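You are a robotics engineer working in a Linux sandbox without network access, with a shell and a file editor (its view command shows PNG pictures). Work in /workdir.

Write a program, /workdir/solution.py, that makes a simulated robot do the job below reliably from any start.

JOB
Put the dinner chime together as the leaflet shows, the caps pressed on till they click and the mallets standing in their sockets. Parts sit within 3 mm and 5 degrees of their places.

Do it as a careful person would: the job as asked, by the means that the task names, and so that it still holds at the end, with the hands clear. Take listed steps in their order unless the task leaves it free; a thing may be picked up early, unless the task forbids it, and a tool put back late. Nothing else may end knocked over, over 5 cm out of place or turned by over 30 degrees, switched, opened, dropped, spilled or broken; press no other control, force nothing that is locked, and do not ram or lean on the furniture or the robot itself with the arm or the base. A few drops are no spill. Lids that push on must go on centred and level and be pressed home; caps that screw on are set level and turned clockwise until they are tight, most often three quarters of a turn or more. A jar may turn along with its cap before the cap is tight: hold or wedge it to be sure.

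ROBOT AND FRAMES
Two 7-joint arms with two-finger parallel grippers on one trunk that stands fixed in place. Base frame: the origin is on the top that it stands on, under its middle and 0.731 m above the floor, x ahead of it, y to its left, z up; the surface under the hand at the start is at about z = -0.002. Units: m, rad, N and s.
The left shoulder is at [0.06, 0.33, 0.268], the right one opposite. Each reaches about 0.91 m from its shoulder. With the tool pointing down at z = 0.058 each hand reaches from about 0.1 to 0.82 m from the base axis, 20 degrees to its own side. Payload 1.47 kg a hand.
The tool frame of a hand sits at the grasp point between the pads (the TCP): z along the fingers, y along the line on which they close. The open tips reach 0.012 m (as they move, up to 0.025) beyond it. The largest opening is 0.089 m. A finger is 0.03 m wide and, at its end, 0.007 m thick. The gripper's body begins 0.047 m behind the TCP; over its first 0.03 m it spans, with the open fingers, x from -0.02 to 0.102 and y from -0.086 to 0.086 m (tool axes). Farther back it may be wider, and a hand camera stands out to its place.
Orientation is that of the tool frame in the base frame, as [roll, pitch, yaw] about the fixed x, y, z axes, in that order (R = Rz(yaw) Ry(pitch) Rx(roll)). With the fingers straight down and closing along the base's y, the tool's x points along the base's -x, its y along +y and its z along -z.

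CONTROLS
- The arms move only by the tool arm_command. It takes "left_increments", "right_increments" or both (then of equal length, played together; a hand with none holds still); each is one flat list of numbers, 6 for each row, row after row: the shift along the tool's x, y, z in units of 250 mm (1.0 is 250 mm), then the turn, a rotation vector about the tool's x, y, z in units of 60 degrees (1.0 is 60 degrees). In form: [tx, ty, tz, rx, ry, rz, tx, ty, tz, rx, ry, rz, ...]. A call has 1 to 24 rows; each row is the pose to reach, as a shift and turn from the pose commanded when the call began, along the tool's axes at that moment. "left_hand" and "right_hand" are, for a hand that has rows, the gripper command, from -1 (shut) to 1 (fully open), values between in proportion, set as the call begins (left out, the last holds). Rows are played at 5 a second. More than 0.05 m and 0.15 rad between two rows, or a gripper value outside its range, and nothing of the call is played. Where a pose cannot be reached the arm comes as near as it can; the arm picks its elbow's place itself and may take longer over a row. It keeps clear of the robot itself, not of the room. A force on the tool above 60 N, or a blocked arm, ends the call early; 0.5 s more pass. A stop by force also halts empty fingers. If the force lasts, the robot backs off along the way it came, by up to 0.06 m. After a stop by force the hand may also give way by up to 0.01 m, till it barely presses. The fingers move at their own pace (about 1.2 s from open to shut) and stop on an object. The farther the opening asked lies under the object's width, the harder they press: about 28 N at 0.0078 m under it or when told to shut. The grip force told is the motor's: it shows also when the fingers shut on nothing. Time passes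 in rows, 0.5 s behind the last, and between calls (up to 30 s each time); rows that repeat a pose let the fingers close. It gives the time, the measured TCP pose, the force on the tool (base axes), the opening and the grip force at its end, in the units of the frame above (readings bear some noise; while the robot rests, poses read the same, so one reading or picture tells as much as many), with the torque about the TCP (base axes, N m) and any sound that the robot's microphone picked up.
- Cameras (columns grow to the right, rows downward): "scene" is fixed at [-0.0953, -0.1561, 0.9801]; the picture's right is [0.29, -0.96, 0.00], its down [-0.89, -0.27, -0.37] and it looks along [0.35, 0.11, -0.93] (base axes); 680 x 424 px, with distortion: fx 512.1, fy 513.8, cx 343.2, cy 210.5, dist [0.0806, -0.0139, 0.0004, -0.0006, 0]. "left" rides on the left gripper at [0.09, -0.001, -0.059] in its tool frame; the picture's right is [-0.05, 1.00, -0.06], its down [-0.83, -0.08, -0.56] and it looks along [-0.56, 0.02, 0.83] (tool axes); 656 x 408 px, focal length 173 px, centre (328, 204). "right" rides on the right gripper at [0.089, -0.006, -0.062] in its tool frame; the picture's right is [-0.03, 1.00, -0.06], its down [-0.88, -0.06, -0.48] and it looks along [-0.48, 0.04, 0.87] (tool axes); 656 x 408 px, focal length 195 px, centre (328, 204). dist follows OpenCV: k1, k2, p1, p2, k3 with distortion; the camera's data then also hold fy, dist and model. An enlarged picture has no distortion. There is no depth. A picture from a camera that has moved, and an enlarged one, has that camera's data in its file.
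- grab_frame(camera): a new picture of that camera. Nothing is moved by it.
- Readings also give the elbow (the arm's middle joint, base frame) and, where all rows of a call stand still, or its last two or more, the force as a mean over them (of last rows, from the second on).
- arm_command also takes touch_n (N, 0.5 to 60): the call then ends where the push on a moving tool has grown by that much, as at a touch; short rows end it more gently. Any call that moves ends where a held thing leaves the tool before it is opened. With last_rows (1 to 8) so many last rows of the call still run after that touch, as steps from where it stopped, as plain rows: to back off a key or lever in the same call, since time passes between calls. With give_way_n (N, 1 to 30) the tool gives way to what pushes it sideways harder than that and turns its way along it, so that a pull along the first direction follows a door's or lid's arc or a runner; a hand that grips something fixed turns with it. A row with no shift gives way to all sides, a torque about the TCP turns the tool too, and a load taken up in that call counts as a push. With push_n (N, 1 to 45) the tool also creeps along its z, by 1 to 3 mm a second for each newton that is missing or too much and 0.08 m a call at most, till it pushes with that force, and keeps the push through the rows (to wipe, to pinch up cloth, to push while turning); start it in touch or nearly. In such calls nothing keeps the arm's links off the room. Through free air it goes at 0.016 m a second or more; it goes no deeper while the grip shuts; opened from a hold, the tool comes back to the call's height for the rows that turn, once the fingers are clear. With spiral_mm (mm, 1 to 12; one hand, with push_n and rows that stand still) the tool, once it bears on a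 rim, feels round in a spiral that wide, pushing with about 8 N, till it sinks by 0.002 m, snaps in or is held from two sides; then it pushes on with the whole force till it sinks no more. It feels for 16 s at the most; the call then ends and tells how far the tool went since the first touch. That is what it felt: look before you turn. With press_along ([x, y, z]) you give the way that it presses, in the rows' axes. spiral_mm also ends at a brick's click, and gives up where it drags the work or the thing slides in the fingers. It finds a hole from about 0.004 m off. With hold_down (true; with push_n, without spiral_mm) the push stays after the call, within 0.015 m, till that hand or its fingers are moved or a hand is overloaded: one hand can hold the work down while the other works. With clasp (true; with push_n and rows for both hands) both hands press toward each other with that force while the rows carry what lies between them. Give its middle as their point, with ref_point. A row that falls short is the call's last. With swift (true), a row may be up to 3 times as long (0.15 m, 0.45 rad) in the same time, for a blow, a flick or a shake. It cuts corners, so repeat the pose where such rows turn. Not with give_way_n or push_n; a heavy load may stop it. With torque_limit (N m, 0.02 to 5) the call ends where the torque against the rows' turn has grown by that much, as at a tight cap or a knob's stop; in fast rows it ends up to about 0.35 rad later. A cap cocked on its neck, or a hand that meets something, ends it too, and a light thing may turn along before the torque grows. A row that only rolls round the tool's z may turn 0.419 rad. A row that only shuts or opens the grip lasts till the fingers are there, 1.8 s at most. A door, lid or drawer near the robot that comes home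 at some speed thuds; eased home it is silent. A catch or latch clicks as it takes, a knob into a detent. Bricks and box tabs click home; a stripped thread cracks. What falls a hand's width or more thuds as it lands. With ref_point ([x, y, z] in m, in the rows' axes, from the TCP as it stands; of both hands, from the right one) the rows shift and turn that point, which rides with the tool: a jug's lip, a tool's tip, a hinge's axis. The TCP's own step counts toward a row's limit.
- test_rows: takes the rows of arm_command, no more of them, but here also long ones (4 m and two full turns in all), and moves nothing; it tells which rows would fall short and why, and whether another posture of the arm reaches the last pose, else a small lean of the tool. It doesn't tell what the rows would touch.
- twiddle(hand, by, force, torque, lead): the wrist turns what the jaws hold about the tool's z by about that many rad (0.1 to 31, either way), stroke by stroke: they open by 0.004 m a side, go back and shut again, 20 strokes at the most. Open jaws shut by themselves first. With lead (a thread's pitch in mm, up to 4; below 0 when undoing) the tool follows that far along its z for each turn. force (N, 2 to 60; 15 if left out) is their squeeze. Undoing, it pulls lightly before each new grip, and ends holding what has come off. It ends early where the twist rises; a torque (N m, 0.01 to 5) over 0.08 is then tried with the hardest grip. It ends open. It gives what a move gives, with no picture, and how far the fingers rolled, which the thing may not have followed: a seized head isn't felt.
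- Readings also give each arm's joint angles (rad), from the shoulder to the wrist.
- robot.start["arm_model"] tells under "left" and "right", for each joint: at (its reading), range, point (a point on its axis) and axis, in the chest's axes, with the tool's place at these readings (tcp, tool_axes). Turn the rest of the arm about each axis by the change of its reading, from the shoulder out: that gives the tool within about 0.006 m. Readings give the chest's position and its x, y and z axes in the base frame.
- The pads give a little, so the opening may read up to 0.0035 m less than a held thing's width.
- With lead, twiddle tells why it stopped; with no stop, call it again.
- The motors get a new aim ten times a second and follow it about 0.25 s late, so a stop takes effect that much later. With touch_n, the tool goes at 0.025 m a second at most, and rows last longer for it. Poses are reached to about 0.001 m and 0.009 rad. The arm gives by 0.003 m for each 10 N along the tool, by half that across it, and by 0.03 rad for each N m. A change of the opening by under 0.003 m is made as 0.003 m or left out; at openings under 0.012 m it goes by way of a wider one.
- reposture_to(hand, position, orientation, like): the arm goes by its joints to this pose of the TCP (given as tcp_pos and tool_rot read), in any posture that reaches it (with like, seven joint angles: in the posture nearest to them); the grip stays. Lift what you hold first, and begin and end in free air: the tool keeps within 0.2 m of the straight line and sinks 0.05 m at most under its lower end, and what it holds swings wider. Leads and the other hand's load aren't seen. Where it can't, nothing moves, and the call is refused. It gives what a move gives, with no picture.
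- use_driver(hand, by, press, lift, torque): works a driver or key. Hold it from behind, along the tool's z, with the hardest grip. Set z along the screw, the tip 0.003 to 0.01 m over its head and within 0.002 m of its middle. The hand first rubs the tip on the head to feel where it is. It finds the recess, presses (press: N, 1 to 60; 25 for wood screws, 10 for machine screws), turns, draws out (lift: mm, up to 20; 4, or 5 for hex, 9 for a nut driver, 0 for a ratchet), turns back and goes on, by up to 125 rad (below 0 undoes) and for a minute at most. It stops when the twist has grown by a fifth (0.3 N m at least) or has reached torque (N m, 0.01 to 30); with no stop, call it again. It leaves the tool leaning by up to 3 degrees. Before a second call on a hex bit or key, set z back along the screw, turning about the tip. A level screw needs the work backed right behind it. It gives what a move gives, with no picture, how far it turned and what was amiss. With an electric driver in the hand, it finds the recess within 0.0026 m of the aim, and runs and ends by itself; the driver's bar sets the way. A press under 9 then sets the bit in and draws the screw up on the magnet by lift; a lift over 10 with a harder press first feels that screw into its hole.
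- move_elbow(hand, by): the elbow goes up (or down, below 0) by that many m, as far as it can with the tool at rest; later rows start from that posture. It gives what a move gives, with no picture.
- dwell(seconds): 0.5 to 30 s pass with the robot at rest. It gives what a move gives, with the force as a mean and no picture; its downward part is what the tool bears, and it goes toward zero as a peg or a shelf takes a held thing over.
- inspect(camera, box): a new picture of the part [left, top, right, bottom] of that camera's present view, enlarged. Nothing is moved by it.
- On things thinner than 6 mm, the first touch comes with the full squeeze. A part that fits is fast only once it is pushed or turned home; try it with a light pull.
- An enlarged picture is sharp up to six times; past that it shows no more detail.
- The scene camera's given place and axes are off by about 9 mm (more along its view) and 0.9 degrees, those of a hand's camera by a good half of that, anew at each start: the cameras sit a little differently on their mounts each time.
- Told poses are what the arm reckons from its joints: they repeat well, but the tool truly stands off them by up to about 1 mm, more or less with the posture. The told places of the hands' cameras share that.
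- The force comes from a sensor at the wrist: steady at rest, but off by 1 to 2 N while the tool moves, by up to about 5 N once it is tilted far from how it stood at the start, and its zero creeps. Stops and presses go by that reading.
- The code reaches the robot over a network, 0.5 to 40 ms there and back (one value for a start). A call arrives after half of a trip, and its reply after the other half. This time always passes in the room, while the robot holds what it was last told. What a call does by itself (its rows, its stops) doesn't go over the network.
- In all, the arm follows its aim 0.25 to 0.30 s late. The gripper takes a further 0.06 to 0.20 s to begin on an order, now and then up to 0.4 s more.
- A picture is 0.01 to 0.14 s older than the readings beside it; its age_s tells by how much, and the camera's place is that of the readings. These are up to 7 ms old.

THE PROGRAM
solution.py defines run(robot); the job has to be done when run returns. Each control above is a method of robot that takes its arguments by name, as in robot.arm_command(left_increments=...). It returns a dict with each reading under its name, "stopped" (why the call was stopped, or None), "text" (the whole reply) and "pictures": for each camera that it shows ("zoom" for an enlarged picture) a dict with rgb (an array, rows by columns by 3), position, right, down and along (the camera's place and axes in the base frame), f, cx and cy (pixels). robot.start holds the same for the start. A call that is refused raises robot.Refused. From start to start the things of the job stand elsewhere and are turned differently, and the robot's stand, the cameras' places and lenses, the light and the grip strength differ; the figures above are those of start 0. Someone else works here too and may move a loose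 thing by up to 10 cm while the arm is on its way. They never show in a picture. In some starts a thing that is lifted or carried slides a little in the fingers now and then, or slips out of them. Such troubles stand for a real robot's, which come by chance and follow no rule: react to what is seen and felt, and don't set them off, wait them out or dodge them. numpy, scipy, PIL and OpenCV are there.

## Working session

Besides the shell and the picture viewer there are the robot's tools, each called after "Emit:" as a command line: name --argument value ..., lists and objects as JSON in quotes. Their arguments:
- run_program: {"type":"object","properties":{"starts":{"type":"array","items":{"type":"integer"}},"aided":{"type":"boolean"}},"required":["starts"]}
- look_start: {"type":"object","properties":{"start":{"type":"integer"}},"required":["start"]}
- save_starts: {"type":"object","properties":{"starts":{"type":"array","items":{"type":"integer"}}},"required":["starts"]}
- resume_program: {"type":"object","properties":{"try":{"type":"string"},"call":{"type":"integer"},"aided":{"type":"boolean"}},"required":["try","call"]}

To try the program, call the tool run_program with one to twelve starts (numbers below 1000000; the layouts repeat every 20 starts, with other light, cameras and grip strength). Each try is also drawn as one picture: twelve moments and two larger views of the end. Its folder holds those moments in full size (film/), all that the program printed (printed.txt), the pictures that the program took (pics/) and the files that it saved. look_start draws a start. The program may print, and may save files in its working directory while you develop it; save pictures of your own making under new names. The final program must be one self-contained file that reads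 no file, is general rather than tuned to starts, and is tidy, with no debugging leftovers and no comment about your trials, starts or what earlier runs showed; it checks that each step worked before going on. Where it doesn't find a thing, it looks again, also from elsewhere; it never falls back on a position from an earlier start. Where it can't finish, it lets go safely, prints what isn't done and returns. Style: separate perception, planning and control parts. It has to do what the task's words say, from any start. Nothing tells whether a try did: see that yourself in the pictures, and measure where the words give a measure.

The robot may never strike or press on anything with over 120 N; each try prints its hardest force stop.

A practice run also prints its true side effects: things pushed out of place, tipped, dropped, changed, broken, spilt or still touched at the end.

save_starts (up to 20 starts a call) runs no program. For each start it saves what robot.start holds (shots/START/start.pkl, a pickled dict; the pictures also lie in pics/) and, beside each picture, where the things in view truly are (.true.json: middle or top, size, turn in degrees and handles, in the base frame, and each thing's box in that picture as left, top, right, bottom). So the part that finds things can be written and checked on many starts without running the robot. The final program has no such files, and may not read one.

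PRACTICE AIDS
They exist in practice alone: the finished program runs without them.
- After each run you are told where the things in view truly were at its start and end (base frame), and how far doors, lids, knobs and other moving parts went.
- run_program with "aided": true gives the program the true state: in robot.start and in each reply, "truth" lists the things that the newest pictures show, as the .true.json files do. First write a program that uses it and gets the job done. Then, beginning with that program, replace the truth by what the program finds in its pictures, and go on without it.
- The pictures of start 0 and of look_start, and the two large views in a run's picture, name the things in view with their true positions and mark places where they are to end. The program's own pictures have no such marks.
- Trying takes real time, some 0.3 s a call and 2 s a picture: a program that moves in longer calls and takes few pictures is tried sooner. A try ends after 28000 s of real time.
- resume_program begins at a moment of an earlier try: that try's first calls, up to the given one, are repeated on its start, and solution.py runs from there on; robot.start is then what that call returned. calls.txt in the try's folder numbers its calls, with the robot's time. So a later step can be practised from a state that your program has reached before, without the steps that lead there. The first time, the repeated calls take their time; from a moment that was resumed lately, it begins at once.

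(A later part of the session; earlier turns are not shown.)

```bash
cd /workdir/dev; cat src/20_obstacles.py; sed -n 1,260p src/30_planning.py
```

```text
# =============================================================================
# Perception: what else stands about
# =============================================================================

def standing_things(views, table):
    """Points on the edges of whatever stands on the work top, where the views agree on them."""
    step = 4 * MM
    heights = table + np.arange(0, 0.34, 6 * MM)
    area = ((0.1, -0.75), (0.8, 0.7))
    shades = [cv2.GaussianBlur(np.log(view.image.mean(2) + 15), (0, 0), view.f / 300) for view in views]

    def mean(image):
        return cv2.blur(image, (7, 7))

    agreement = []
    for z in heights:
        grid = level_grid(*area, z, step)
        total, squares, count = 0, 0, 0
        for view, shade in zip(views, shades):
            flat, seen = view.sample(shade, grid)
            drop = view.eye.p[2] - z
            seen &= np.linalg.norm(grid[..., :2] - view.eye.p[:2], axis=-1) < 3.5 * drop
            seen = cv2.erode(seen.astype(np.uint8), np.ones((7, 7)))
            slope = np.dstack([cv2.Sobel(flat, cv2.CV_32F, *d) for d in ((1, 0), (0, 1))]) / 8
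            slope *= (seen / np.sqrt(mean((slope ** 2).sum(2)) + 0.012 ** 2))[..., None]
            total, squares, count = total + slope, squares + (slope ** 2).sum(2), count + seen.astype(np.float32)
        shared = ((total ** 2).sum(2) - squares) / np.maximum(count * (count - 1), 12)
        agreement.append(np.where(shared > 0.3, mean(shared), 0))
    agreement = np.array(agreement)
    layer, row, column = np.nonzero(agreement > 0.3)
    points = np.column_stack([grid[row, column, :2], heights[layer]])
    merit = agreement[layer, row, column]
    votes, chances = np.zeros((2, len(points)))
    for view in views:
        seen = view.shows(points)
        u, v = view.project(points[seen]).round().astype(int).T
        best = np.zeros(view.open.shape, np.float32)
        np.maximum.at(best, (v, u), merit[seen])
        chances += seen
        votes[seen] += merit[seen] > 0.9 * cv2.dilate(best, np.ones((5, 5)))[v, u]
    points = points[(votes >= 0.6 * chances) & (points[:, 2] > table + 0.03)]
    return points[cKDTree(points).query_ball_point(points, 0.02, return_length=True) >= 8]


def leaflet_sheet(points, table, width):
    """Points wherever the leaflet may be: on the leaning plane that holds most of the given points."""
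    normals = np.array([turn(UP * heading) @ turn(EY * lean) @ -EX for heading, lean
                        in product(np.arange(-30, 31, 2) * DEG, np.arange(16, 48, 2) * DEG)])
    tallies = np.array([gaussian_filter1d(np.histogram(points @ normal, 300, (-0.9, 0))[0] * 1.0, 1)
                        for normal in normals])
    best, shelf = np.unravel_index(tallies.argmax(), tallies.shape)
    normal, offset = normals[best], -0.9 + (shelf + 0.5) * 3 * MM
    across = unit(np.cross(UP, normal))
    upward = np.cross(normal, across)
    spots = np.sort(points[abs(points @ normal - offset) < 6 * MM] @ across)
    if len(spots) < 100:
        return NO_POINTS
    ends = np.arange(spots[0] - width, spots[-1], 5 * MM)
    held = np.searchsorted(spots, ends + width) - np.searchsorted(spots, ends)
    ends = ends[held > 0.97 * held.max()]
    foot = normal * offset + upward * (table - offset * normal[2]) / upward[2]
    sheet = level_grid((ends[0], 0), (ends[-1] + width, 0.86 * width), 0, 3 * MM).reshape(-1, 3)
    return Pose(foot, np.column_stack([across, upward, normal])).outer(sheet)


def clutter(views, table, box):
    """Points on the leaflet and on the other big things that stand round the work."""
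    points = standing_things(views, table)
    points = points[(abs(box.inner(points) / box.stretch)[:, :2] > np.add(BOX_HALF, 25)).any(1)]
    low = points[(points[:, 2] > table + 0.045) & (points[:, 2] < table + 0.15)]
    if len(low):
        tree = cKDTree(low)
        group = connected_components(tree.sparse_distance_matrix(tree, 0.012), directed=False)[1]
        low = low[np.bincount(group)[group] >= 120]
    return np.concatenate([leaflet_sheet(points, table, LEAFLET_WIDTH * MM * box.wide), low])


def tray_woodwork(views, area, box, parts):
    """Points on the pale wooden rims and rails of the trays, and on the taller rests beside mallets."""
    def near(points, part, margin):
        return np.isfinite(cKDTree(part.skin[:, :2]).query(points[:, :2], distance_upper_bound=margin)[0])

    def layer(height):
        grid = level_grid(*area, box.at((0, 0, height - BOX_HEIGHT))[2], 1.4 * MM)
        warmth = np.array([view.without([box]).tint_at('warm', grid) for view in views])
        return grid[((warmth > 0.08).sum(0) >= 2) & ~(warmth < 0.065).any(0)]

    rests = layer(20)
    wood = np.concatenate([layer(12.5)] + [rests[near(rests, part, 0.04)] for part in parts if part.kind == 'mallet'])
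    for part in (box, *parts):
        wood = wood[~near(wood, part, {'box': 0.015, 'mallet': 4 * MM}.get(part.kind, 1 * MM))]
    return wood


# =============================================================================
# Planning: what is known of the bench, and the room that it leaves
# =============================================================================

def hand_skin(width):
    """Points all over the hand, in the tool frame: those of the finger ends, and the others."""
    blocks = hand_blocks(width)
    return (np.concatenate([lattice(*block, 4 * MM) for block in blocks[:4]]),
            np.concatenate([lattice(*block, 10 * MM) for block in blocks[4:]]
                           + [lattice(*block, 16 * MM) for block in WRIST_BLOCKS]))


class Relief:
    """A map of heights, made of points on the things that stand on a floor."""
    CORNER, EXTENT = np.array([-0.3, -0.9]), np.array([1.3, 1.8])

    def __init__(self, points, floor, step):
        self.step = step
        self.heights = np.full(np.ceil(self.EXTENT / step).astype(int), floor, np.float32)
        np.maximum.at(self.heights.ravel(), self.cells(points), points[:, 2])
        self.grown = {}

    def cells(self, points):
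        index = ((points[..., :2] - self.CORNER) / self.step).astype(int)
        return np.ravel_multi_index(np.moveaxis(index, -1, 0), self.heights.shape, mode='clip')

    def depths(self, pose, skin, margins):
        """How deep a skin in this pose dips into the relief, widened by each of the margins."""
        points = pose.outer(skin)
        cells = self.cells(points)
        for margin in set(margins) - set(self.grown):
            size = 2 * round(margin / self.step) + 1
            disc = cv2.getStructuringElement(cv2.MORPH_ELLIPSE, (size, size))
            self.grown[margin] = cv2.dilate(self.heights, disc).ravel()
        return np.array([(self.grown[margin][cells] - points[:, 2]).max() for margin in margins])


class Room:
    """The room for the hand among the things that are known well, those known roughly and the robot's posts."""

    def __init__(self, things, rough, posts, floor):
        self.fine = Relief(things, floor, 1.5 * MM)
        self.coarse = Relief(things, floor, 4 * MM)
        self.rough = Relief(rough, -1, 5 * MM)
        self.posts = Relief(posts, -1, 5 * MM)

    def crowding(self, poses, width):
        """For each tool pose, a cost that grows as the hand comes nearer to things."""
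        fingers, rest = hand_skin(width)
        whole = np.concatenate([fingers[::4], rest])
        # For a relief and a skin: margins beside and above it in mm, and the costs of not keeping them.
        rules = [(self.fine, fingers, (0, 0, 1.5, 3, 6), (-4, 0, 0.2, 0.4, 0.9), (30, 100, 8, 3, 1)),
                 (self.coarse, rest, (0, 4, 8, 16, 28), (-15, 3, 6, 11, 20), (150, 100, 8, 3, 1)),
                 (self.rough, whole, (0, 0, 0, 10, 20, 35), (-25, -10, 0, 10, 20, 35), (130, 20, 30, 8, 4, 2)),
                 (self.posts, whole, (0, 15, 30), (0, 0, 0), (20, 4, 1))]
        costs = np.zeros(len(poses))
        for relief, skin, beside, above, weights in rules:
            depths = np.array([relief.depths(pose, skin, np.multiply(beside, MM)) for pose in poses])
            costs += np.clip((depths / MM + above) / 1.5, 0, 1) @ weights
        return costs

    def lift(self, poses, skin):
        """How much higher than through these poses a skin has to pass to be well clear of all."""
        return max(0, *(relief.depths(pose, skin, [margin])[0] + above for pose, (relief, margin, above)
                        in product(poses, ((self.coarse, 0.016, 0.012), (self.rough, 0.025, 0.03)))))


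class Bench:
    """All that has been seen on the work top, and what has been put in its seat."""

    def __init__(self, feet):
        self.box = None
        self.loose = []
        self.filled = []
        self.woodwork = self.clutter = NO_POINTS
        disc = np.concatenate([compass(96) * radius for radius in np.arange(0, 0.056, 4 * MM)])
        self.posts = np.concatenate([disc + (x, y, 0.3) for x, y in feet])

    @property
    def table(self):
        return self.box.at((0, 0, -BOX_HEIGHT))[2]

    @property
    def covered(self):
        return [seat.kind for seat in self.filled if seat in BAR_SEATS]

    @property
    def seated(self):
        return [seat.part(self.box) for seat in self.filled]

    @property
    def parts(self):
        return [self.box, *self.seated, *self.loose]

    def may_be_loose(self, part):
        """Whether what looks like a part is neither in a seat already nor on the robot itself."""
        return (distance(self.posts[:, :2], part.mark[:2]).min() > 0.04
                and all(other.kind != part.kind or distance(part.mark, other.mark) > 0.01 for other in self.seated))

    def room(self, taking=None):
        """The room for a hand that is to take this loose part, or none."""
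        if self.box is None:
            return Room(NO_POINTS, NO_POINTS, self.posts, 0)
        things = np.concatenate([self.woodwork] + [part.skin for part in self.parts if part is not taking])
        floor = self.table
        if taking and taking.kind not in BAR_LENGTH:
            floor = taking.skin[:, 2].min()
        return Room(things, self.clutter, self.posts, floor)


# =============================================================================
# Planning: the arm's joints and the ways between poses
# =============================================================================

def pointing(heading, tilt=0.0):
    """Tool axes: fingers down and camera facing `heading`, then tilted so that the camera rises."""
    return turn(UP * heading) @ np.diag([-1.0, 1.0, -1.0]) @ turn(EY * tilt)


class Linkage:
    """An arm's chain of joints, to foresee how it would stand at a tool pose."""

    def __init__(self, model, chest):
        self.at = np.array(model['at'])
        self.points, self.axes = chest.outer(model['point']), unit(np.array(model['axis']) @ chest.R.T)
        self.tool = chest.carrying(Pose(np.array(model['tcp']), np.transpose(model['tool_axes'])))
        self.shoulder = self.points[0]
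        self.wrist_sense = -np.sign(self.axes[6] @ self.tool.R[:, 2])
        self.wall = 0.6

    def forward(self, joints):
        """The tool's places, axes and Jacobians, and the wrist's places, at rows of joint angles."""
        R, shift = np.tile(np.eye(3), (len(joints), 1, 1)), np.zeros((len(joints), 3))
        hinges = []
        for point, axis, angles in zip(self.points, self.axes, (joints - self.at).T):
            hinges.append((R @ point + shift, R @ axis))
            R = R @ turn(angles[:, None] * axis)
            shift = hinges[-1][0] - R @ point
        tcp = R @ self.tool.p + shift
        columns = [np.hstack([np.cross(axis, tcp - point), axis]) for point, axis in hinges]
        return tcp, R @ self.tool.R, np.stack(columns, axis=-1), hinges[5][0]

    def postures(self, poses):
        """The joint angles, elbow up and a little out, at these tool poses, and by how much they miss them."""
        places, axes = np.array([pose.p for pose in poses]), np.array([pose.R for pose in poses])
        azimuth = bearing(places - 0.25 * axes[:, :, 2] - self.shoulder)
        joints = np.tile([0.85, -0.4, -0.7, 2.1, -0.25, 1.3, 0], (len(poses), 1))
        joints[:, 0] += azimuth * self.axes[0, 2]
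        joints[:, 6] = (bearing(axes[:, :, 0]) - azimuth) * self.wrist_sense
        for _ in range(25):
            tcp, R, slopes, _ = self.forward(joints)
            slopes[:, :, 2] = 0
            miss = np.hstack([places - tcp, turn_of(axes @ R.transpose(0, 2, 1))])
            back = slopes.transpose(0, 2, 1)
            step = (back @ np.linalg.solve(slopes @ back + 1e-4 * np.eye(6), miss[..., None]))[..., 0]
            joints += step / np.maximum(1, abs(step).max(1, keepdims=True) / 0.3)
        joints[:, 6] = wrapped(joints[:, 6])
        return joints, np.linalg.norm(miss, axis=1)

    def strain(self, poses, present):
        """For each tool pose, a cost that grows with the way there, toward the joints' limits, as the arm
        folds up, and as the wrist leaves the space over the bench or nears the trunk or the other arm."""
        joints, miss = self.postures(poses)
        low, high = (-2.6, -1.3, -1, 0.6, -1.4, 0.5, -2.45), (2.6, 1.3, 1, 2.9, 1.4, 2.4, 2.3)
        excess = abs(joints - np.clip(joints, low, high))
        tcp, R, _, wrist = self.forward(joints)
        wrist, flange = wrist[:, :2], (tcp - 0.28 * R[:, :, 2])[:, :2]
        beyond = np.maximum(abs(wrist), abs(flange)) - (self.wall - 0.07, 0.45)
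        trespass = np.maximum(0, [*(1.5 * beyond.T), (joints[:, 3] - 3) / 2.5, 0.16 - distance(wrist, 0),
                                  0.24 - distance(wrist, self.shoulder[:2] * (1, -1)),
                                  -flange[:, 1] * np.sign(self.shoulder[1]) - 0.21])
        return (0.3 * abs(joints - present).sum(1) + 30 * (excess ** 2).sum(1)
                + ((trespass / 0.012) ** 2).sum(0) + 300 * (miss > 0.003))


def between(a, b, shift_step, turn_step):
    """Poses on the straight way from a to b, with b but without a."""
    spin = turn_of(b.R @ a.R.T)
    n = int(max(distance(a.p, b.p) / shift_step, np.linalg.norm(spin) / turn_step)) + 1
    return [Pose(a.p + (b.p - a.p) * k / n, turn(spin * k / n) @ a.R) for k in range(1, n + 1)]


def arc(linkage, start, joints, goal):
    """Poses from start to goal, round the shoulder, on which the wrist turns within its range."""
    def polar(pose):
        offset, lean = pose.p - linkage.shoulder, swing(-UP, pose.R[:, 2])
        return np.r_[bearing(offset), np.hypot(*offset[:2]), offset[2],
                     bearing(-lean.T @ pose.R[:, 0]), turn_of(lean)]

    a, b = polar(start), polar(goal)
    wanted = (linkage.postures([goal])[0][0, 6] - joints[6]) * linkage.wrist_sense + b[0] - a[0]
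    b[3] = a[3] + wanted + wrapped(b[3] - a[3] - wanted)
    change = abs(b - a)
    way = np.linalg.norm(change[:3] * (max(a[1], b[1]), 1, 1))
    n = int(max(way / 0.035, (change[3] + np.linalg.norm(change[4:])) / 0.13)) + 2
    return [Pose(linkage.shoulder + turn(UP * azimuth) @ (radius, 0, z), turn(lean) @ pointing(heading))
            for azimuth, radius, z, heading, *lean in np.linspace(a, b, n)]


def route(linkage, start, joints, goal, room, skin):
    """The way up, across and down from start to goal on which a skin clears all things.

    The poses at its corners come three times, as the arm would cut them otherwise.
    """
    top = max(start.p[2], goal.p[2])
    level = [pose.shifted(UP * (top - pose.p[2])) for pose in (start, goal)]
    across = arc(linkage, level[0], joints, level[1])
    lift = room.lift(across, skin)
    across = [pose.shifted(UP * lift) for pose in across]
    return across[:1] * 2 + across + across[-1:] * 2 + [goal]


# =============================================================================
# Planning: where to look from, how to grip and how to put down
# =============================================================================

TIPPING_TILTS = (-8, 60)


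def vantage(camera, point, reach, heading, tilt, ahead=14, aside=0):
    """The tool pose from which the camera sees a point, `reach` away, so many degrees `ahead`
    and `aside` of the fingers' direction. Heading and tilt are in degrees too."""
    R = pointing(heading * DEG, tilt * DEG)
    ray = turn(-ahead * DEG * EY) @ turn(aside * DEG * EX) @ UP
    return Pose(point - R @ (ray * reach + camera.mount.p), R)


@dataclass(frozen=True, eq=False)
class Grip:
    """A tool pose that pinches a point, the fingers' opening on the way in, and a cost for being second best."""
    tool: Pose
    point: np.ndarray
    opening: float
    cost: float


def pinch(part, point, R, aside, sink, play, cost):
    """The grip that has a point `aside` of the pads' middle and their lower corners `sink` under it."""
    corner = PAD_HALF * abs(R[2, 0]) + aside * R[2, 0]
    depth = (sink - corner) / -R[2, 2]
    tool = Pose(point - R @ (aside, 0, finger_reach(part.girth) - depth), R)
    return Grip(tool, point, part.girth + 2 * play, cost + max(0, 6 - play / MM))


def bar_grips(bar):
    """Across the bar, best near its middle."""
    end = BAR_LENGTH[bar.kind] / 2
    places = np.outer((1, -1), (14, 30, 46, end - 18, end - 2)).ravel()
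    for flip, tilt, along, share, play in product((0, np.pi), (0, -12, 15), (0, *places), (1.2, 0.75, 0.5), (6, 4, 2.5)):
        yield pinch(bar, bar.at((along, 0, 0)), bar.R @ pointing(flip, tilt * DEG), 0,
                    (share * BAR_THICK + abs(tilt) / 10) * MM * bar.tall, play * MM,
                    abs(tilt) / 2 + abs(along) / 4 + 20 * (1.2 - share) ** 2)


def cap_grips(cap):
    """Round a standing cap from above, with its rim left free; with the pads' corners where it stands in a gap."""
    holds = ((0, 0), (0, -8), (0, 8), (0, -12), (0, 12), (-15, 5), (-15, -11), (-28, 8), (15, -5), (15, 11), (42, -12))
    for heading, (tilt, aside), sink, play in product(np.arange(0, 360, 15), holds, (4, -0.5), (7, 3)):
        yield pinch(cap, cap.p, pointing(heading * DEG, tilt * DEG), aside * MM,
                    (sink + min(1.3, abs(tilt) / 22)) * MM * cap.tall, play * MM,
```

```bash
cd /workdir/dev; sed -n 260,480p src/30_planning.py
```

```text
                    (sink + min(1.3, abs(tilt) / 22)) * MM * cap.tall, play * MM,
                    abs(tilt) / 8 + aside ** 2 / 20 + 2 * (4 - sink))


def tipping_grips(cap):
    """A cap that has to be tipped over, at the pads' edge that is lowest while the hand leans.

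    The hand leans either as it takes the cap or as it puts it down. Taken by its end faces,
    or out of a gap with the pads' corners, a lying cap can at least be brought to a clear spot.
    """
    lying = abs(cap.R[2, 2]) < 0.7
    skews = (0, -12, 12, -90, 90, 180) if lying else range(0, 360, 15)
    holds = {(0, -9): 0, (TIPPING_TILTS[0], -9): 2, (TIPPING_TILTS[1], -11): 0,
             (47, -11): 6, (47, -12.5): 6, (47, -14): 8, (30, -12): 25, (30, -13.5): 25}
    for skew, (tilt, aside), spare, play in product(skews, holds, (1.5, 3.5, 5), (7, 3)):
        heading = bearing(cap.R[:, 2] * (1 if tilt > 0 else -1)) + skew * DEG
        yield pinch(cap, cap.p, pointing(heading, tilt * DEG), aside * MM,
                    cap.p[2] - cap.skin[:, 2].min() - spare * MM, play * MM,
                    lying * min(abs(skew), 90) / 4 + 3 * (spare - 1.5) + holds[tilt, aside])


def mallet_grips(mallet):
    """By the shaft below the head, leaning over the head, so that a quarter turn stands it up."""
    to_head = mallet.R[:, 2]
    slope = swing(unit(to_head * (1, 1, 0)), to_head)
    leans = {40: 0, 50: 1, 32: 2, -28: 10, -15: 15}
    holds = ((9, 6), (7, 6), (7, 4), (5.5, 6), (5.5, 4))
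    for tilt, roll, gap, (sink, play) in product(leans, (0, -10, 10, -20, 20), (36, 44, 52, 60, 70, 85), holds):
        R = turn(to_head * roll * DEG) @ slope @ pointing(bearing(to_head * np.sign(tilt)), tilt * DEG)
        yield pinch(mallet, mallet.mark - to_head * gap * MM, R, -8 * MM * np.sign(tilt), sink * MM,
                    (play - abs(roll) / 10) * MM,
                    leans[tilt] + abs(roll) / 10 + ((gap - 52) / 12) ** 2 + 1.5 * (9 - sink))


def right_way_up(part):
    """Whether a part lies so that one grip can take it to its seat."""
    return part.kind == 'mallet' or part.R[2, 2] > (0.9 if part.kind == 'cap' else 0)


def grips(part):
    if part.kind == 'cap':
        return list(cap_grips(part) if right_way_up(part) else tipping_grips(part))
    if part.kind == 'mallet':
        return list(mallet_grips(part))
    return list(bar_grips(part if right_way_up(part) else part.overturned()))


def likeness(poses, others):
    """For each tool pose, how many of the others it is much like."""
    corners = lattice((-0.015, -0.02, -0.03), (0.015, 0.02, 0.025), 1)
    apart = [[distance(pose.outer(corners), other.outer(corners)).mean() for other in others] for pose in poses]
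    return np.exp(np.reshape(apart, (len(poses), len(others))) / -0.012).sum(1)


def tightness(options, room, failed):
    """For each grip, a cost that grows as the hand comes nearer to things, and to tool poses that have failed."""
    costs = 20 * likeness([grip.tool for grip in options], failed)
    for opening in {grip.opening for grip in options}:
        some = [k for k, grip in enumerate(options) if grip.opening == opening]
        costs[some] += room.crowding([options[k].tool for k in some], opening)
    return costs


def grip_costs(options, tight, part, goals, room, linkage, joints):
    """What each grip costs in all, with putting the part down in the best of the poses `goals`."""
    poses = [grip.tool for grip in options]
    costs = tight + [grip.cost for grip in options] + linkage.strain(poses, joints)
    if goals:
        onward = np.full(len(options), 200.0)
        for k in np.argsort(costs)[:40]:
            ends = [tool_for(poses[k].seeing(part), goal) for goal in goals]
            onward[k] = min(200, *(room.crowding(ends, release_opening(part)) + linkage.strain(ends, joints)))
        costs += onward
    return costs


@dataclass(frozen=True, eq=False)
class Nudge:
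    """A stroke of the shut fingers, which either press on a part and drag it, or push it from behind."""
    tool: Pose
    shift: np.ndarray
    pressing: bool


def freeing_shifts(part, box, room):
    """Level shifts that a part has room for, the best first, each with a cost for how hard it then is to grip."""
    options = sorted((grip for grip in grips(part) if grip.opening > part.girth + 0.011), key=lambda grip: grip.cost)
    options = options[::len(options) // 90 + 1]
    middle, skin = part.skin.mean(0), part.inner(part.skin[::7])

    def on_box(point, inset):
        return (abs(box.inner(point) / box.stretch)[:2] < np.subtract(BOX_HALF, inset)).all()

    def caught(shift):
        return max(0, *(relief.depths(part.shifted(shift), skin, [0])[0]
                        for relief in (room.fine, room.rough, room.posts)))

    lengthwise = {'cap': box.R[:, 0], 'mallet': part.R[:, 2]}.get(part.kind, part.R[:, 0])
    shifts = []
    for way in compass(12) @ turn(UP * bearing(lengthwise)).T:
        hindrance = 0
        for length in (8, 16, 25, 35, 50, 65, 80, 100):
            shift = way * length * MM
            hindrance = max(hindrance, caught(shift) - caught(0) - 1.5 * MM)
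            if hindrance > 6 * MM:
                break
            falls = on_box(middle, 0) and not on_box(middle + shift, 4 if part.kind == 'cap' else 20)
            costs = room.crowding([grip.tool.shifted(shift) for grip in options], part.girth + 0.012)
            costs += [grip.cost for grip in options]
            shifts.append((shift, np.sort(costs)[:3].mean() + length / 5 + 40 * falls + 15 * hindrance / MM))
    return sorted(shifts, key=lambda option: option[1])


def nudges(part, box, room, earlier):
    """Strokes that bring a part to where the fingers have room to grip it, and their costs.

    A bar is rather dragged; round parts are rather pushed, as they may roll out from under the fingers.
    """
    skin, middle, tips, rolls = part.skin, part.skin.mean(0), UP * finger_reach(0), part.kind not in BAR_LENGTH
    options, costs = [], []
    for (shift, cost), heading in product(freeing_shifts(part, box, room)[:12], np.arange(0, 360, 30) * DEG):
        way = unit(shift)
        R = pointing(bearing(way) + heading)
        along, across = (skin - middle) @ way, (skin - middle) @ np.cross(UP, way)
        behind = along[abs(across) < 7 * MM].min() - abs(way @ R) @ (PAD_HALF, 7 * MM, 0) - 3 * MM
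        starts = [(middle + way * behind + rise * MM * UP, False) for rise in (-1.5, 2.5)[:1 + rolls]
                  if abs(np.sin(2 * heading)) < 0.1]
        for offset in (0, R[:, 0], -R[:, 0]) if rolls else (0, way):
            place = middle + 8 * MM * offset
            top = skin[distance(skin[:, :2], place[:2]) < 0.012, 2].max()
            starts.append((np.append(place[:2], top), True))
        for place, pressing in starts:
            nudge = Nudge(Pose(place + tips, R), shift + 3 * MM * way * (not pressing), pressing)
            path = [nudge.tool.shifted(share * nudge.shift) for share in np.linspace(0, 1, 5)]
            second_best = pressing * distance(shift, 0) / MM if rolls else 5 * (not pressing)
            options.append(nudge)
            repeats = sum(other.pressing == pressing and unit(other.shift) @ way > 0.7 for other in earlier)
            costs.append(cost + room.crowding(path, 0).max() + second_best + 15 * repeats)
    return options, costs + 15 * likeness(*([nudge.tool for nudge in some] for some in (options, earlier)))


def tipped_poses(load, cap, room, shoulder):
    """Tool poses that set a held cap down tipped over, on clear spots near where it lay, with their costs."""
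    floor = room.coarse.heights.min()
    spots = level_grid(cap.p[:2] - 0.15, cap.p[:2] + 0.15, floor + 0.012, 0.02).reshape(-1, 3)
    costs = 15 * distance(spots, cap.p) + 200 * np.maximum(0, 0.23 - distance(spots[:, :2], shoulder[:2]))
    for relief in (room.coarse, room.rough, room.posts):
        costs += [(relief.depths(Pose(spot, np.eye(3)), [-0.01 * UP], (0.02, 0.028, 0.036)) > 0) @ (100, 5, 2)
                  for spot in spots]
    axes = [pointing(heading * DEG, tilt * DEG) for heading, tilt in product(range(0, 360, 20), TIPPING_TILTS)]
    choices = list(product(np.argsort(costs)[:16], axes))
    return ([Pose(spots[k] - R @ load.p, R) for k, R in choices],
            np.array([costs[k] + 60 * (1 - (R @ load.R)[2, 2]) for k, R in choices]))


def returning_poses(load, part, room):
    """Tool poses that put a load back about as it lay, with their costs."""
    shifts = level_grid((-0.06, -0.06), (0.07, 0.07), 0, 0.03).reshape(-1, 3)
    shifts = np.concatenate([shifts, shifts + 0.012 * UP])
    skin = part.inner(part.skin[::7])
    overlaps = np.array([[relief.depths(part.shifted(shift), skin, [0])[0] for relief in (room.fine, room.rough)]
                         for shift in shifts]).max(1)
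    return ([tool_for(load, part.shifted(shift)) for shift in shifts],
            abs(shifts) @ (200, 200, 2000) + 3 * np.clip(overlaps / MM, 0, 30))


def offering_poses(outward):
    """Tool poses in which a hand holds its load out to the other one, clear of the bench."""
    return [Pose(np.array([x, 0.015 * outward, z]), pointing(90 * DEG * outward, 90 * DEG))
            for x, z in ((0.34, 0.40), (0.38, 0.38), (0.30, 0.44), (0.38, 0.30))]


def taking_over(bar, held_at):
    """The grips from the spotted side on a bar that the other hand holds at this point."""
    level = replace(bar, p=np.zeros(3), R=np.eye(3))
    return [replace(grip, tool=bar.carrying(grip.tool), point=bar.outer(grip.point), opening=bar.girth + 0.016)
            for grip in bar_grips(level) if abs(grip.point[0] - bar.inner(held_at)[0]) > 2 * PAD_HALF + 9 * MM]


def release_opening(part):
    """An opening that frees a part, and lets a mallet's head pass."""
    return part.girth + {'cap': 0.012, 'mallet': 0.030}.get(part.kind, 0.008)


def retreat(tool, part):
    """The poses by which the hand leaves a part that it has put down."""
    return [tool.shifted(-tool.R[:, 2] * way) for way in (0.012, 0.07 if part.kind == 'mallet' else 0.03)]


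def tool_for(load, goal):
    """The tool pose that brings a load, given in the tool frame, to the pose `goal`."""
    return goal.carrying(load.seeing(Pose(np.zeros(3), np.eye(3))))


def seatings(seat, box):
    """The poses that a part may have in its seat."""
    return [seat.part(box, spin * DEG) for spin in range(0, 360, 180 if seat in BAR_SEATS else 20)]


def nearest_seating(seat, box, part):
    """The pose in its seat to which a part comes by the least turn."""
    level = swing(part.R[:, 2], box.R[:, 2]) @ part.R
    spin = bearing(seat.part(box).R.T @ level[:, 0])
    return seat.part(box, np.round(spin / np.pi) * np.pi if seat in BAR_SEATS else spin)


def settled_in_grip(part, point, tool):
    """A part in the tool frame, after the pads have centred it at this point and squared it."""
    load, point = tool.seeing(part), tool.inner(point)
    if part.kind in BAR_LENGTH:
        square = swing(load.R[:, 1], EY * np.sign(load.R[1, 1]))
    else:
        square = swing(load.R[:, 2], unit(load.R[:, 2] * (1, 0, 1)))
    return Pose(point * (1, 0, 1), square).carrying(load.shifted(-point))
```

```bash
cd /workdir/dev; sed -n 1,350p src/40_control.py
```

```text
# =============================================================================
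# Control: one arm
# =============================================================================

class Setback(Exception):
    """A step has not worked out; another go at it may."""


class Slip(Setback):
    """A part has left the fingers."""


class Cramp(Setback):
    """An arm cannot go on in the posture that it has come into."""


class Arm:
    """Moves one arm, keeps its readings and takes its camera's pictures."""

    def __init__(self, robot, side):
        self.robot, self.side = robot, side
        self.outward = 1 if side == 'left' else -1
        self.clicked = self.cramped = False
        self.load = self.pinch = None
        self.take(robot.start)
        self.aim = self.tool
        self.camera = Camera(robot.start['pictures'][side], self.tool)
        chest = Pose(np.array(robot.start['chest position']), np.transpose(robot.start['chest axes']))
        self.linkage = Linkage(robot.start['arm_model'][side], chest)
        self.rest = Pose(self.linkage.shoulder + (0.26, 0.07 * self.outward, 0.04),
                         pointing(70 * DEG * self.outward))

    def take(self, reply):
        def reading(name):
            return np.array(reply[f'{self.side}_{name}'], float)

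        self.tool = Pose(reading('tcp_pos'), Rotation.from_euler('xyz', reading('tool_rot')).as_matrix())
        self.width, self.joints = float(reading('width')), reading('joint angles')
        self.force, self.elbow = reading('contact_force'), reading('elbow')
        self.clicked |= any(sound in str(reply.get('heard')) for sound in ('snap', 'click'))

    def rows(self, poses):
        """These poses as the rows of a call."""
        rows = [np.zeros(6)]
        for pose in map(self.aim.seeing, poses):
            spin = turn_of(pose.R)
            spin = min((spin, spin - 2 * np.pi * unit(spin)), key=lambda s: distance(s, rows[-1][3:] * 60 * DEG))
            rows.append(np.r_[pose.p / 0.25, spin / (60 * DEG)])
        return {f'{self.side}_increments': np.ravel(rows[1:]).tolist()}

    def reaches(self, poses):
        some = [poses[k] for k in np.unique(np.linspace(0, len(poses) - 1, 24).round().astype(int))]
        try:
            return 'every row is in reach' in self.robot.test_rows(**self.rows(some))['text']
        except self.robot.Refused:
            return False

    def play(self, poses, **options):
        """Plays the rows that lead through these poses and comes to rest; False if it is stopped."""
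        steps = [step for a, b in zip([self.aim] + poses, poses) for step in between(a, b, 0.04, 0.14)]
        steps += steps[-1:] * 2
        for k in range(0, len(steps), 20):
            reply = self.robot.arm_command(**self.rows(steps[k:k + 20]), **options)
            self.take(reply)
            if reply['stopped']:
                self.aim = self.tool
                return False
            if 'out of reach' in reply['text']:
                self.aim, self.cramped = self.tool, True
                raise Cramp(f'the {self.side} arm did not get to its pose')
            self.aim = steps[k:k + 20][-1]
        return True

    def move(self, *poses):
        """Goes through free air, and keeps what it takes to be commanded in step with the readings."""
        for _ in range(3):
            arrived = self.play(list(poses))
            self.check_load()
            if not arrived:
                raise Setback(f'the {self.side} arm was stopped on its way')
            shift, spin = self.tool.p - self.aim.p, turn_of(self.tool.R @ self.aim.R.T)
            if np.linalg.norm(shift) < 2 * MM and np.linalg.norm(spin) < 0.015:
                self.aim = Pose(self.aim.p + 0.3 * shift, turn(0.3 * spin) @ self.aim.R)
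                return
            self.aim, poses = self.tool, poses[-1:]
        raise Setback(f'the {self.side} arm does not hold its pose')

    def feel(self, shift, force, pace=2 * MM):
        """Goes straight on by `shift`, `pace` a row, or till it meets this force; True if it met it."""
        start, way = self.aim, unit(shift)
        met = not self.play(between(start, start.shifted(shift), pace, 1), touch_n=force)
        if met:
            self.aim = start.shifted(way * ((self.tool.p - start.p) @ way))
        return met

    def open_to(self, opening):
        if abs(opening - self.width) > 1 * MM:
            self.play([self.aim], **{f'{self.side}_hand': float(2 * opening / MAX_OPENING - 1)})

    def holds(self, part):
        return abs(self.width - part.girth + 1 * MM) < 3 * MM

    def check_load(self):
        if self.load and not self.holds(self.load):
            self.load = None
            raise Slip('it has slipped out of the fingers')

    def look(self, points=None, margin=0.0):
        """A new view; one enlarged to these points and a margin round them, if any are given."""
        if points is None:
            picture = self.robot.grab_frame(camera=self.side)['pictures'][self.side]
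        else:
            points = np.concatenate([np.reshape(points, (-1, 3)) + margin * way for way in (*compass(4), UP, -UP)])
            box = self.camera.window(self.tool, points)
            picture = self.robot.inspect(camera=self.side, box=box)['pictures']['zoom']
        return View(picture, self.camera, self.tool, self.width)

    def skin(self):
        """Points all over the hand and its load, in the tool frame."""
        return np.concatenate([*hand_skin(self.width), self.load.skin[::7] if self.load else NO_POINTS])

    def route_to(self, goal, room):
        return route(self.linkage, self.aim, self.joints, goal, room, self.skin())

    def choose(self, ways, costs, room):
        """The index of the cheapest of some short ways that is in reach, with the route to its start."""
        for index in np.argsort(costs)[:30]:
            if costs[index] < 250:
                way_there = self.route_to(ways[index][0], room)
                if self.reaches(way_there + ways[index][1:]):
                    return index, way_there
        self.cramped = not self.resting
        raise (Cramp if self.cramped else Setback)(f'the {self.side} arm finds no pose in reach')

    def raise_elbow(self):
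        """Brings the elbow back up if it has sagged toward what may stand beside the bench."""
        if self.elbow[2] < self.linkage.shoulder[2] + 0.18 and abs(self.joints[2]) > 0.5:
            self.take(self.robot.move_elbow(hand=self.side, by=0.2))

    @property
    def resting(self):
        return distance(self.aim.p, self.rest.p) < 0.01

    @property
    def twisted(self):
        """Whether the arm has wound itself up toward the end of its range."""
        return self.cramped or abs(self.joints[2]) > 2

    def retire(self, room):
        """Goes to rest; by the joints from as high as it gets, where the straight way is out of reach."""
        way = self.route_to(self.rest, room)
        with suppress(Cramp):
            self.move(*way[:None if self.reaches(way) else 1])
        if self.twisted or not self.resting:
            self.unwind()
        self.raise_elbow()

    def unwind(self):
        """Takes up the resting pose with the elbow up and the wrist within its range."""
        position = [float(x) for x in self.rest.p]
        orientation = Rotation.from_matrix(self.rest.R).as_euler('xyz').tolist()
        like = self.linkage.postures([self.rest])[0][0].tolist()
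        self.take(self.robot.reposture_to(hand=self.side, position=position, orientation=orientation, like=like))
        self.aim, self.cramped = self.tool, False


# =============================================================================
# Control: looking about
# =============================================================================

# Views of the box for calibration: the arguments of vantage, with headings to the arm's own side.
CALIBRATION_VIEWS = ((0.28, 15, 10, 14, -30), (0.28, 15, 10, 14, 30), (0.25, 50, -20, 12, 0), (0.21, 85, 30, 28, 0),
                     (0.26, 110, -5, 38, 0), (0.20, 140, 8, 16, 0), (0.28, 175, 5, 14, -30), (0.28, 175, 5, 14, 30))
# Stations for surveying an arm's side: the place looked at (x, y to that side) and the heading.
MIDDLE_STATIONS = ((0.22, 0.0, 10), (0.30, -0.10, 70), (0.38, 0.0, 170))
SIDE_STATIONS = ((0.30, 0.17, 140), (0.35, 0.33, 95), (0.24, 0.29, 55))
END_STATIONS = ((0.30, 0.40, 5), (0.37, 0.30, -20))
# The middles of the patches in which a missing part is sought, from the left to the right.
SEARCH_PLACES = np.array([(x, y, 0) for y in (0.36, 0.12, -0.12, -0.36) for x in (0.36, 0.2)])


class Scout:
    """Takes the cameras where they are needed, and keeps the bench up to date."""

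    def __init__(self, arms, bench):
        self.arms, self.bench = arms, bench
        self.wide_views = []
        self.fruitless_headings = []
        self.searches = 0

    def call(self, arm):
        """Gets this arm, or none, ready for work, and sends the others to rest."""
        for other in self.arms:
            if other is not arm and not other.resting:
                other.retire(self.bench.room())
        if arm and arm.twisted:
            arm.retire(self.bench.room())
        return arm

    def arm_at(self, point):
        return self.call(min(self.arms, key=lambda arm: distance(arm.linkage.shoulder, point)))

    def tour(self, arm, poses):
        """Takes the arm to each of these poses that is in its reach, and yields there."""
        self.call(arm)
        room = self.bench.room()
        for pose in poses:
            way = arm.route_to(pose, room)
            if arm.reaches(way):
                arm.move(*way)
                yield pose

    def stations(self, arm, stations):
        return self.tour(arm, [vantage(arm.camera, np.array([x, y * arm.outward, 0]), 0.33,
                                       heading * arm.outward, 16, 20) for x, y, heading in stations])

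    def views_of(self, arm, points, margin, reach):
        """Three enlarged views of these points from above, a hand's breadth apart."""
        room, middle = self.bench.room(), (points.min(0) + points.max(0)) / 2
        ways, costs = [], []
        for heading, tilt, more in product(range(0, 360, 20), (14, 0, -20), (0, 0.06)):
            pose = vantage(arm.camera, middle, reach + more, heading, tilt, 12)
            corners = np.array([(0, 0.3, 0), (-0.35, 0, 0), (0, -0.3, 0)]) @ turn(UP * heading * DEG).T
            ways.append([pose.shifted(corner * (reach + more)) for corner in corners])
            tried = sum(abs(wrapped(heading * DEG - other)) < 30 * DEG for other in self.fruitless_headings[-2:])
            costs.append((14 - tilt) / 8 + 40 * more + 3 * tried)
        for poses in zip(*ways):
            costs = costs + room.crowding(poses, arm.width) + arm.linkage.strain(poses, arm.joints) / 2
        index, way_there = arm.choose(ways, costs, room)
        arm.move(*way_there)
        arm.raise_elbow()
        views = [arm.look(points, margin)]
        for pose in ways[index][1:]:
            arm.move(pose)
            views.append(arm.look(points, margin))
        return views

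    def get_bearings(self):
        """Calibrates the cameras on the box, and finds the parts and what stands round them."""
        self.wide_views = []
        for arm in self.arms:
            arm.camera.balance(arm.look())
        self.seek_box()
        self.calibrate()
        for arm in reversed(self.arms):
            self.survey(arm)
        for view in self.wide_views:
            view.refresh()
        self.bench.clutter = things = clutter(self.wide_views, self.bench.table, self.bench.box)
        top_edge = things[things[:, 2] > self.bench.table + 0.25]
        for arm in self.arms if len(top_edge) else ():
            arm.linkage.wall = top_edge[:, 0].mean() + 0.05

    def seek_box(self):
        """Finds the box roughly, wherever it stands."""
        for arm in sorted(self.arms, key=lambda arm: not arm.load):
            for _ in self.stations(arm, MIDDLE_STATIONS):
                box = find_box(arm.look(), self.bench.box, self.bench.covered)
                if box:
                    self.bench.box = box
                    return
        raise Setback('the box is not to be seen')

    def calibrate(self):
        """Fits the errors of both cameras, and the box's size and height, to views from all round."""
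        box, views = self.bench.box, []
        for arm in self.arms:
            poses = [vantage(arm.camera, box.p, reach, heading * arm.outward, *angles)
                     for reach, heading, *angles in CALIBRATION_VIEWS]
            for pose in self.tour(arm, poses):
                views.append(arm.look(box.skin[::50], 0.012))
                if pose in poses[:2]:
                    self.wide_views.append(arm.look())
        box = calibrated([arm.camera for arm in self.arms], views)
        if box is None:
            raise Setback('the views of the box do not agree')
        self.bench.box = box

    def survey(self, arm):
        """Looks over an arm's side of the bench."""
        (near, _), (far, side) = WORK_AREA
        views = []
        for _ in self.stations(arm, SIDE_STATIONS):
            below = (arm.tool.outer(arm.camera.mount.p) * (1, 1, 0) + (0.3, 0.28 * arm.outward, 0)) / 2
            views.append(arm.look(below + 0.25 * compass(8)))
            self.wide_views.append(arm.look())
        self.wide_views += [arm.look() for _ in self.stations(arm, END_STATIONS)]
        if len(views) < 2:
            raise Setback(f'the {arm.side} arm cannot look over its side')
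        area = np.column_stack([(near, far), sorted((-0.12 * arm.outward, side * arm.outward))])
        self.take_in(views, area, self.bench.table + 0.02)

    def take_in(self, views, area, z, wanted=None):
        """Notes the loose parts and the woodwork that the views show in an area, about at the height z."""
        def in_sight(points):
            inside = ((points[:, :2] > area[0]) & (points[:, :2] < area[1])).all(1)
            return inside & (sum(view.shows(points) for view in views) >= 2)

        def loose(kind, views, fallen):
            return [part for part in find_parts(kind, views, bench.box, z, area, fallen) if bench.may_be_loose(part)]

        bench, seated, found = self.bench, self.bench.seated, []
        for kind in ('mallet', 'cap', *BAR_LENGTH):
            if any(seat.kind == kind and seat not in bench.filled for seat in SEATS):
                parts = loose(kind, views, False)
                if kind == wanted == 'cap' and all(part.match < 0.9 for part in parts):
                    parts = distinct(parts + loose(kind, [view.without(seated) for view in views], True))
                elif kind == wanted and not parts:
                    parts = loose(kind, views, True)
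                if kind == 'mallet' and parts and not wanted:
                    bench.box = replace(bench.box, tall=parts[0].tall)
                found += parts
        bench.loose = found + [part for part in bench.loose if not in_sight(part.mark + 0.02 * compass(4)).all()
                               and all(distance(part.mark, other.mark) > 0.012 for other in found)]
        bench.woodwork = np.concatenate([bench.woodwork[~in_sight(bench.woodwork)],
                                         tray_woodwork(views, area, bench.box, bench.loose + seated)])

    def look_at(self, points, margin, reach, wanted):
        """Takes in all that lies round these points; gives the arm that has looked."""
        arm = self.arm_at(points.mean(0))
        area = np.array([points.min(0) - margin, points.max(0) + margin])[:, :2]
        self.take_in(self.views_of(arm, points, margin, reach), area, points[:, 2].mean(), wanted)
        return arm

    def look_round(self, place, wanted):
        """Takes in the patch of the bench under this place, or the nearest one that a camera gets over."""
        place = np.clip(place[:2], SEARCH_PLACES.min(0)[:2] - 0.03, SEARCH_PLACES.max(0)[:2] + 0.04)
        self.look_at(np.append(place, self.bench.table + 0.025) + 0.19 * compass(8), 0, 0.31, wanted)

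    def examine(self, rough):
        """Measures a part from close by; None if it is no longer about where it was seen."""
        known = list(self.bench.loose)
        try:
            arm = self.look_at(rough.skin[::20], 0.03, 0.2, rough.kind)
        finally:
            self.bench.loose = [part for part in self.bench.loose if part is not rough]
        for part in self.bench.loose:
            if part.kind == rough.kind and part not in known and distance(part.mark, rough.mark) < 0.015:
                return part
        self.fruitless_headings.append(bearing(-arm.aim.R[:, 0]))
        return None

    def locate(self, kind):
        """A loose part of this kind, freshly measured. If none is where it was seen, it is sought ever farther."""
        unsearched, refuted = list(SEARCH_PLACES + 0.03 * compass(5)[2 * self.searches % 5] * (self.searches > 0)), []
        while len(refuted) < 8:
            known = [part for part in self.bench.loose
                     if part.kind == kind and all(distance(part.mark, place) > 0.01 for place in refuted)]
            if known:
                rough = max(known, key=lambda part: part.match)
```

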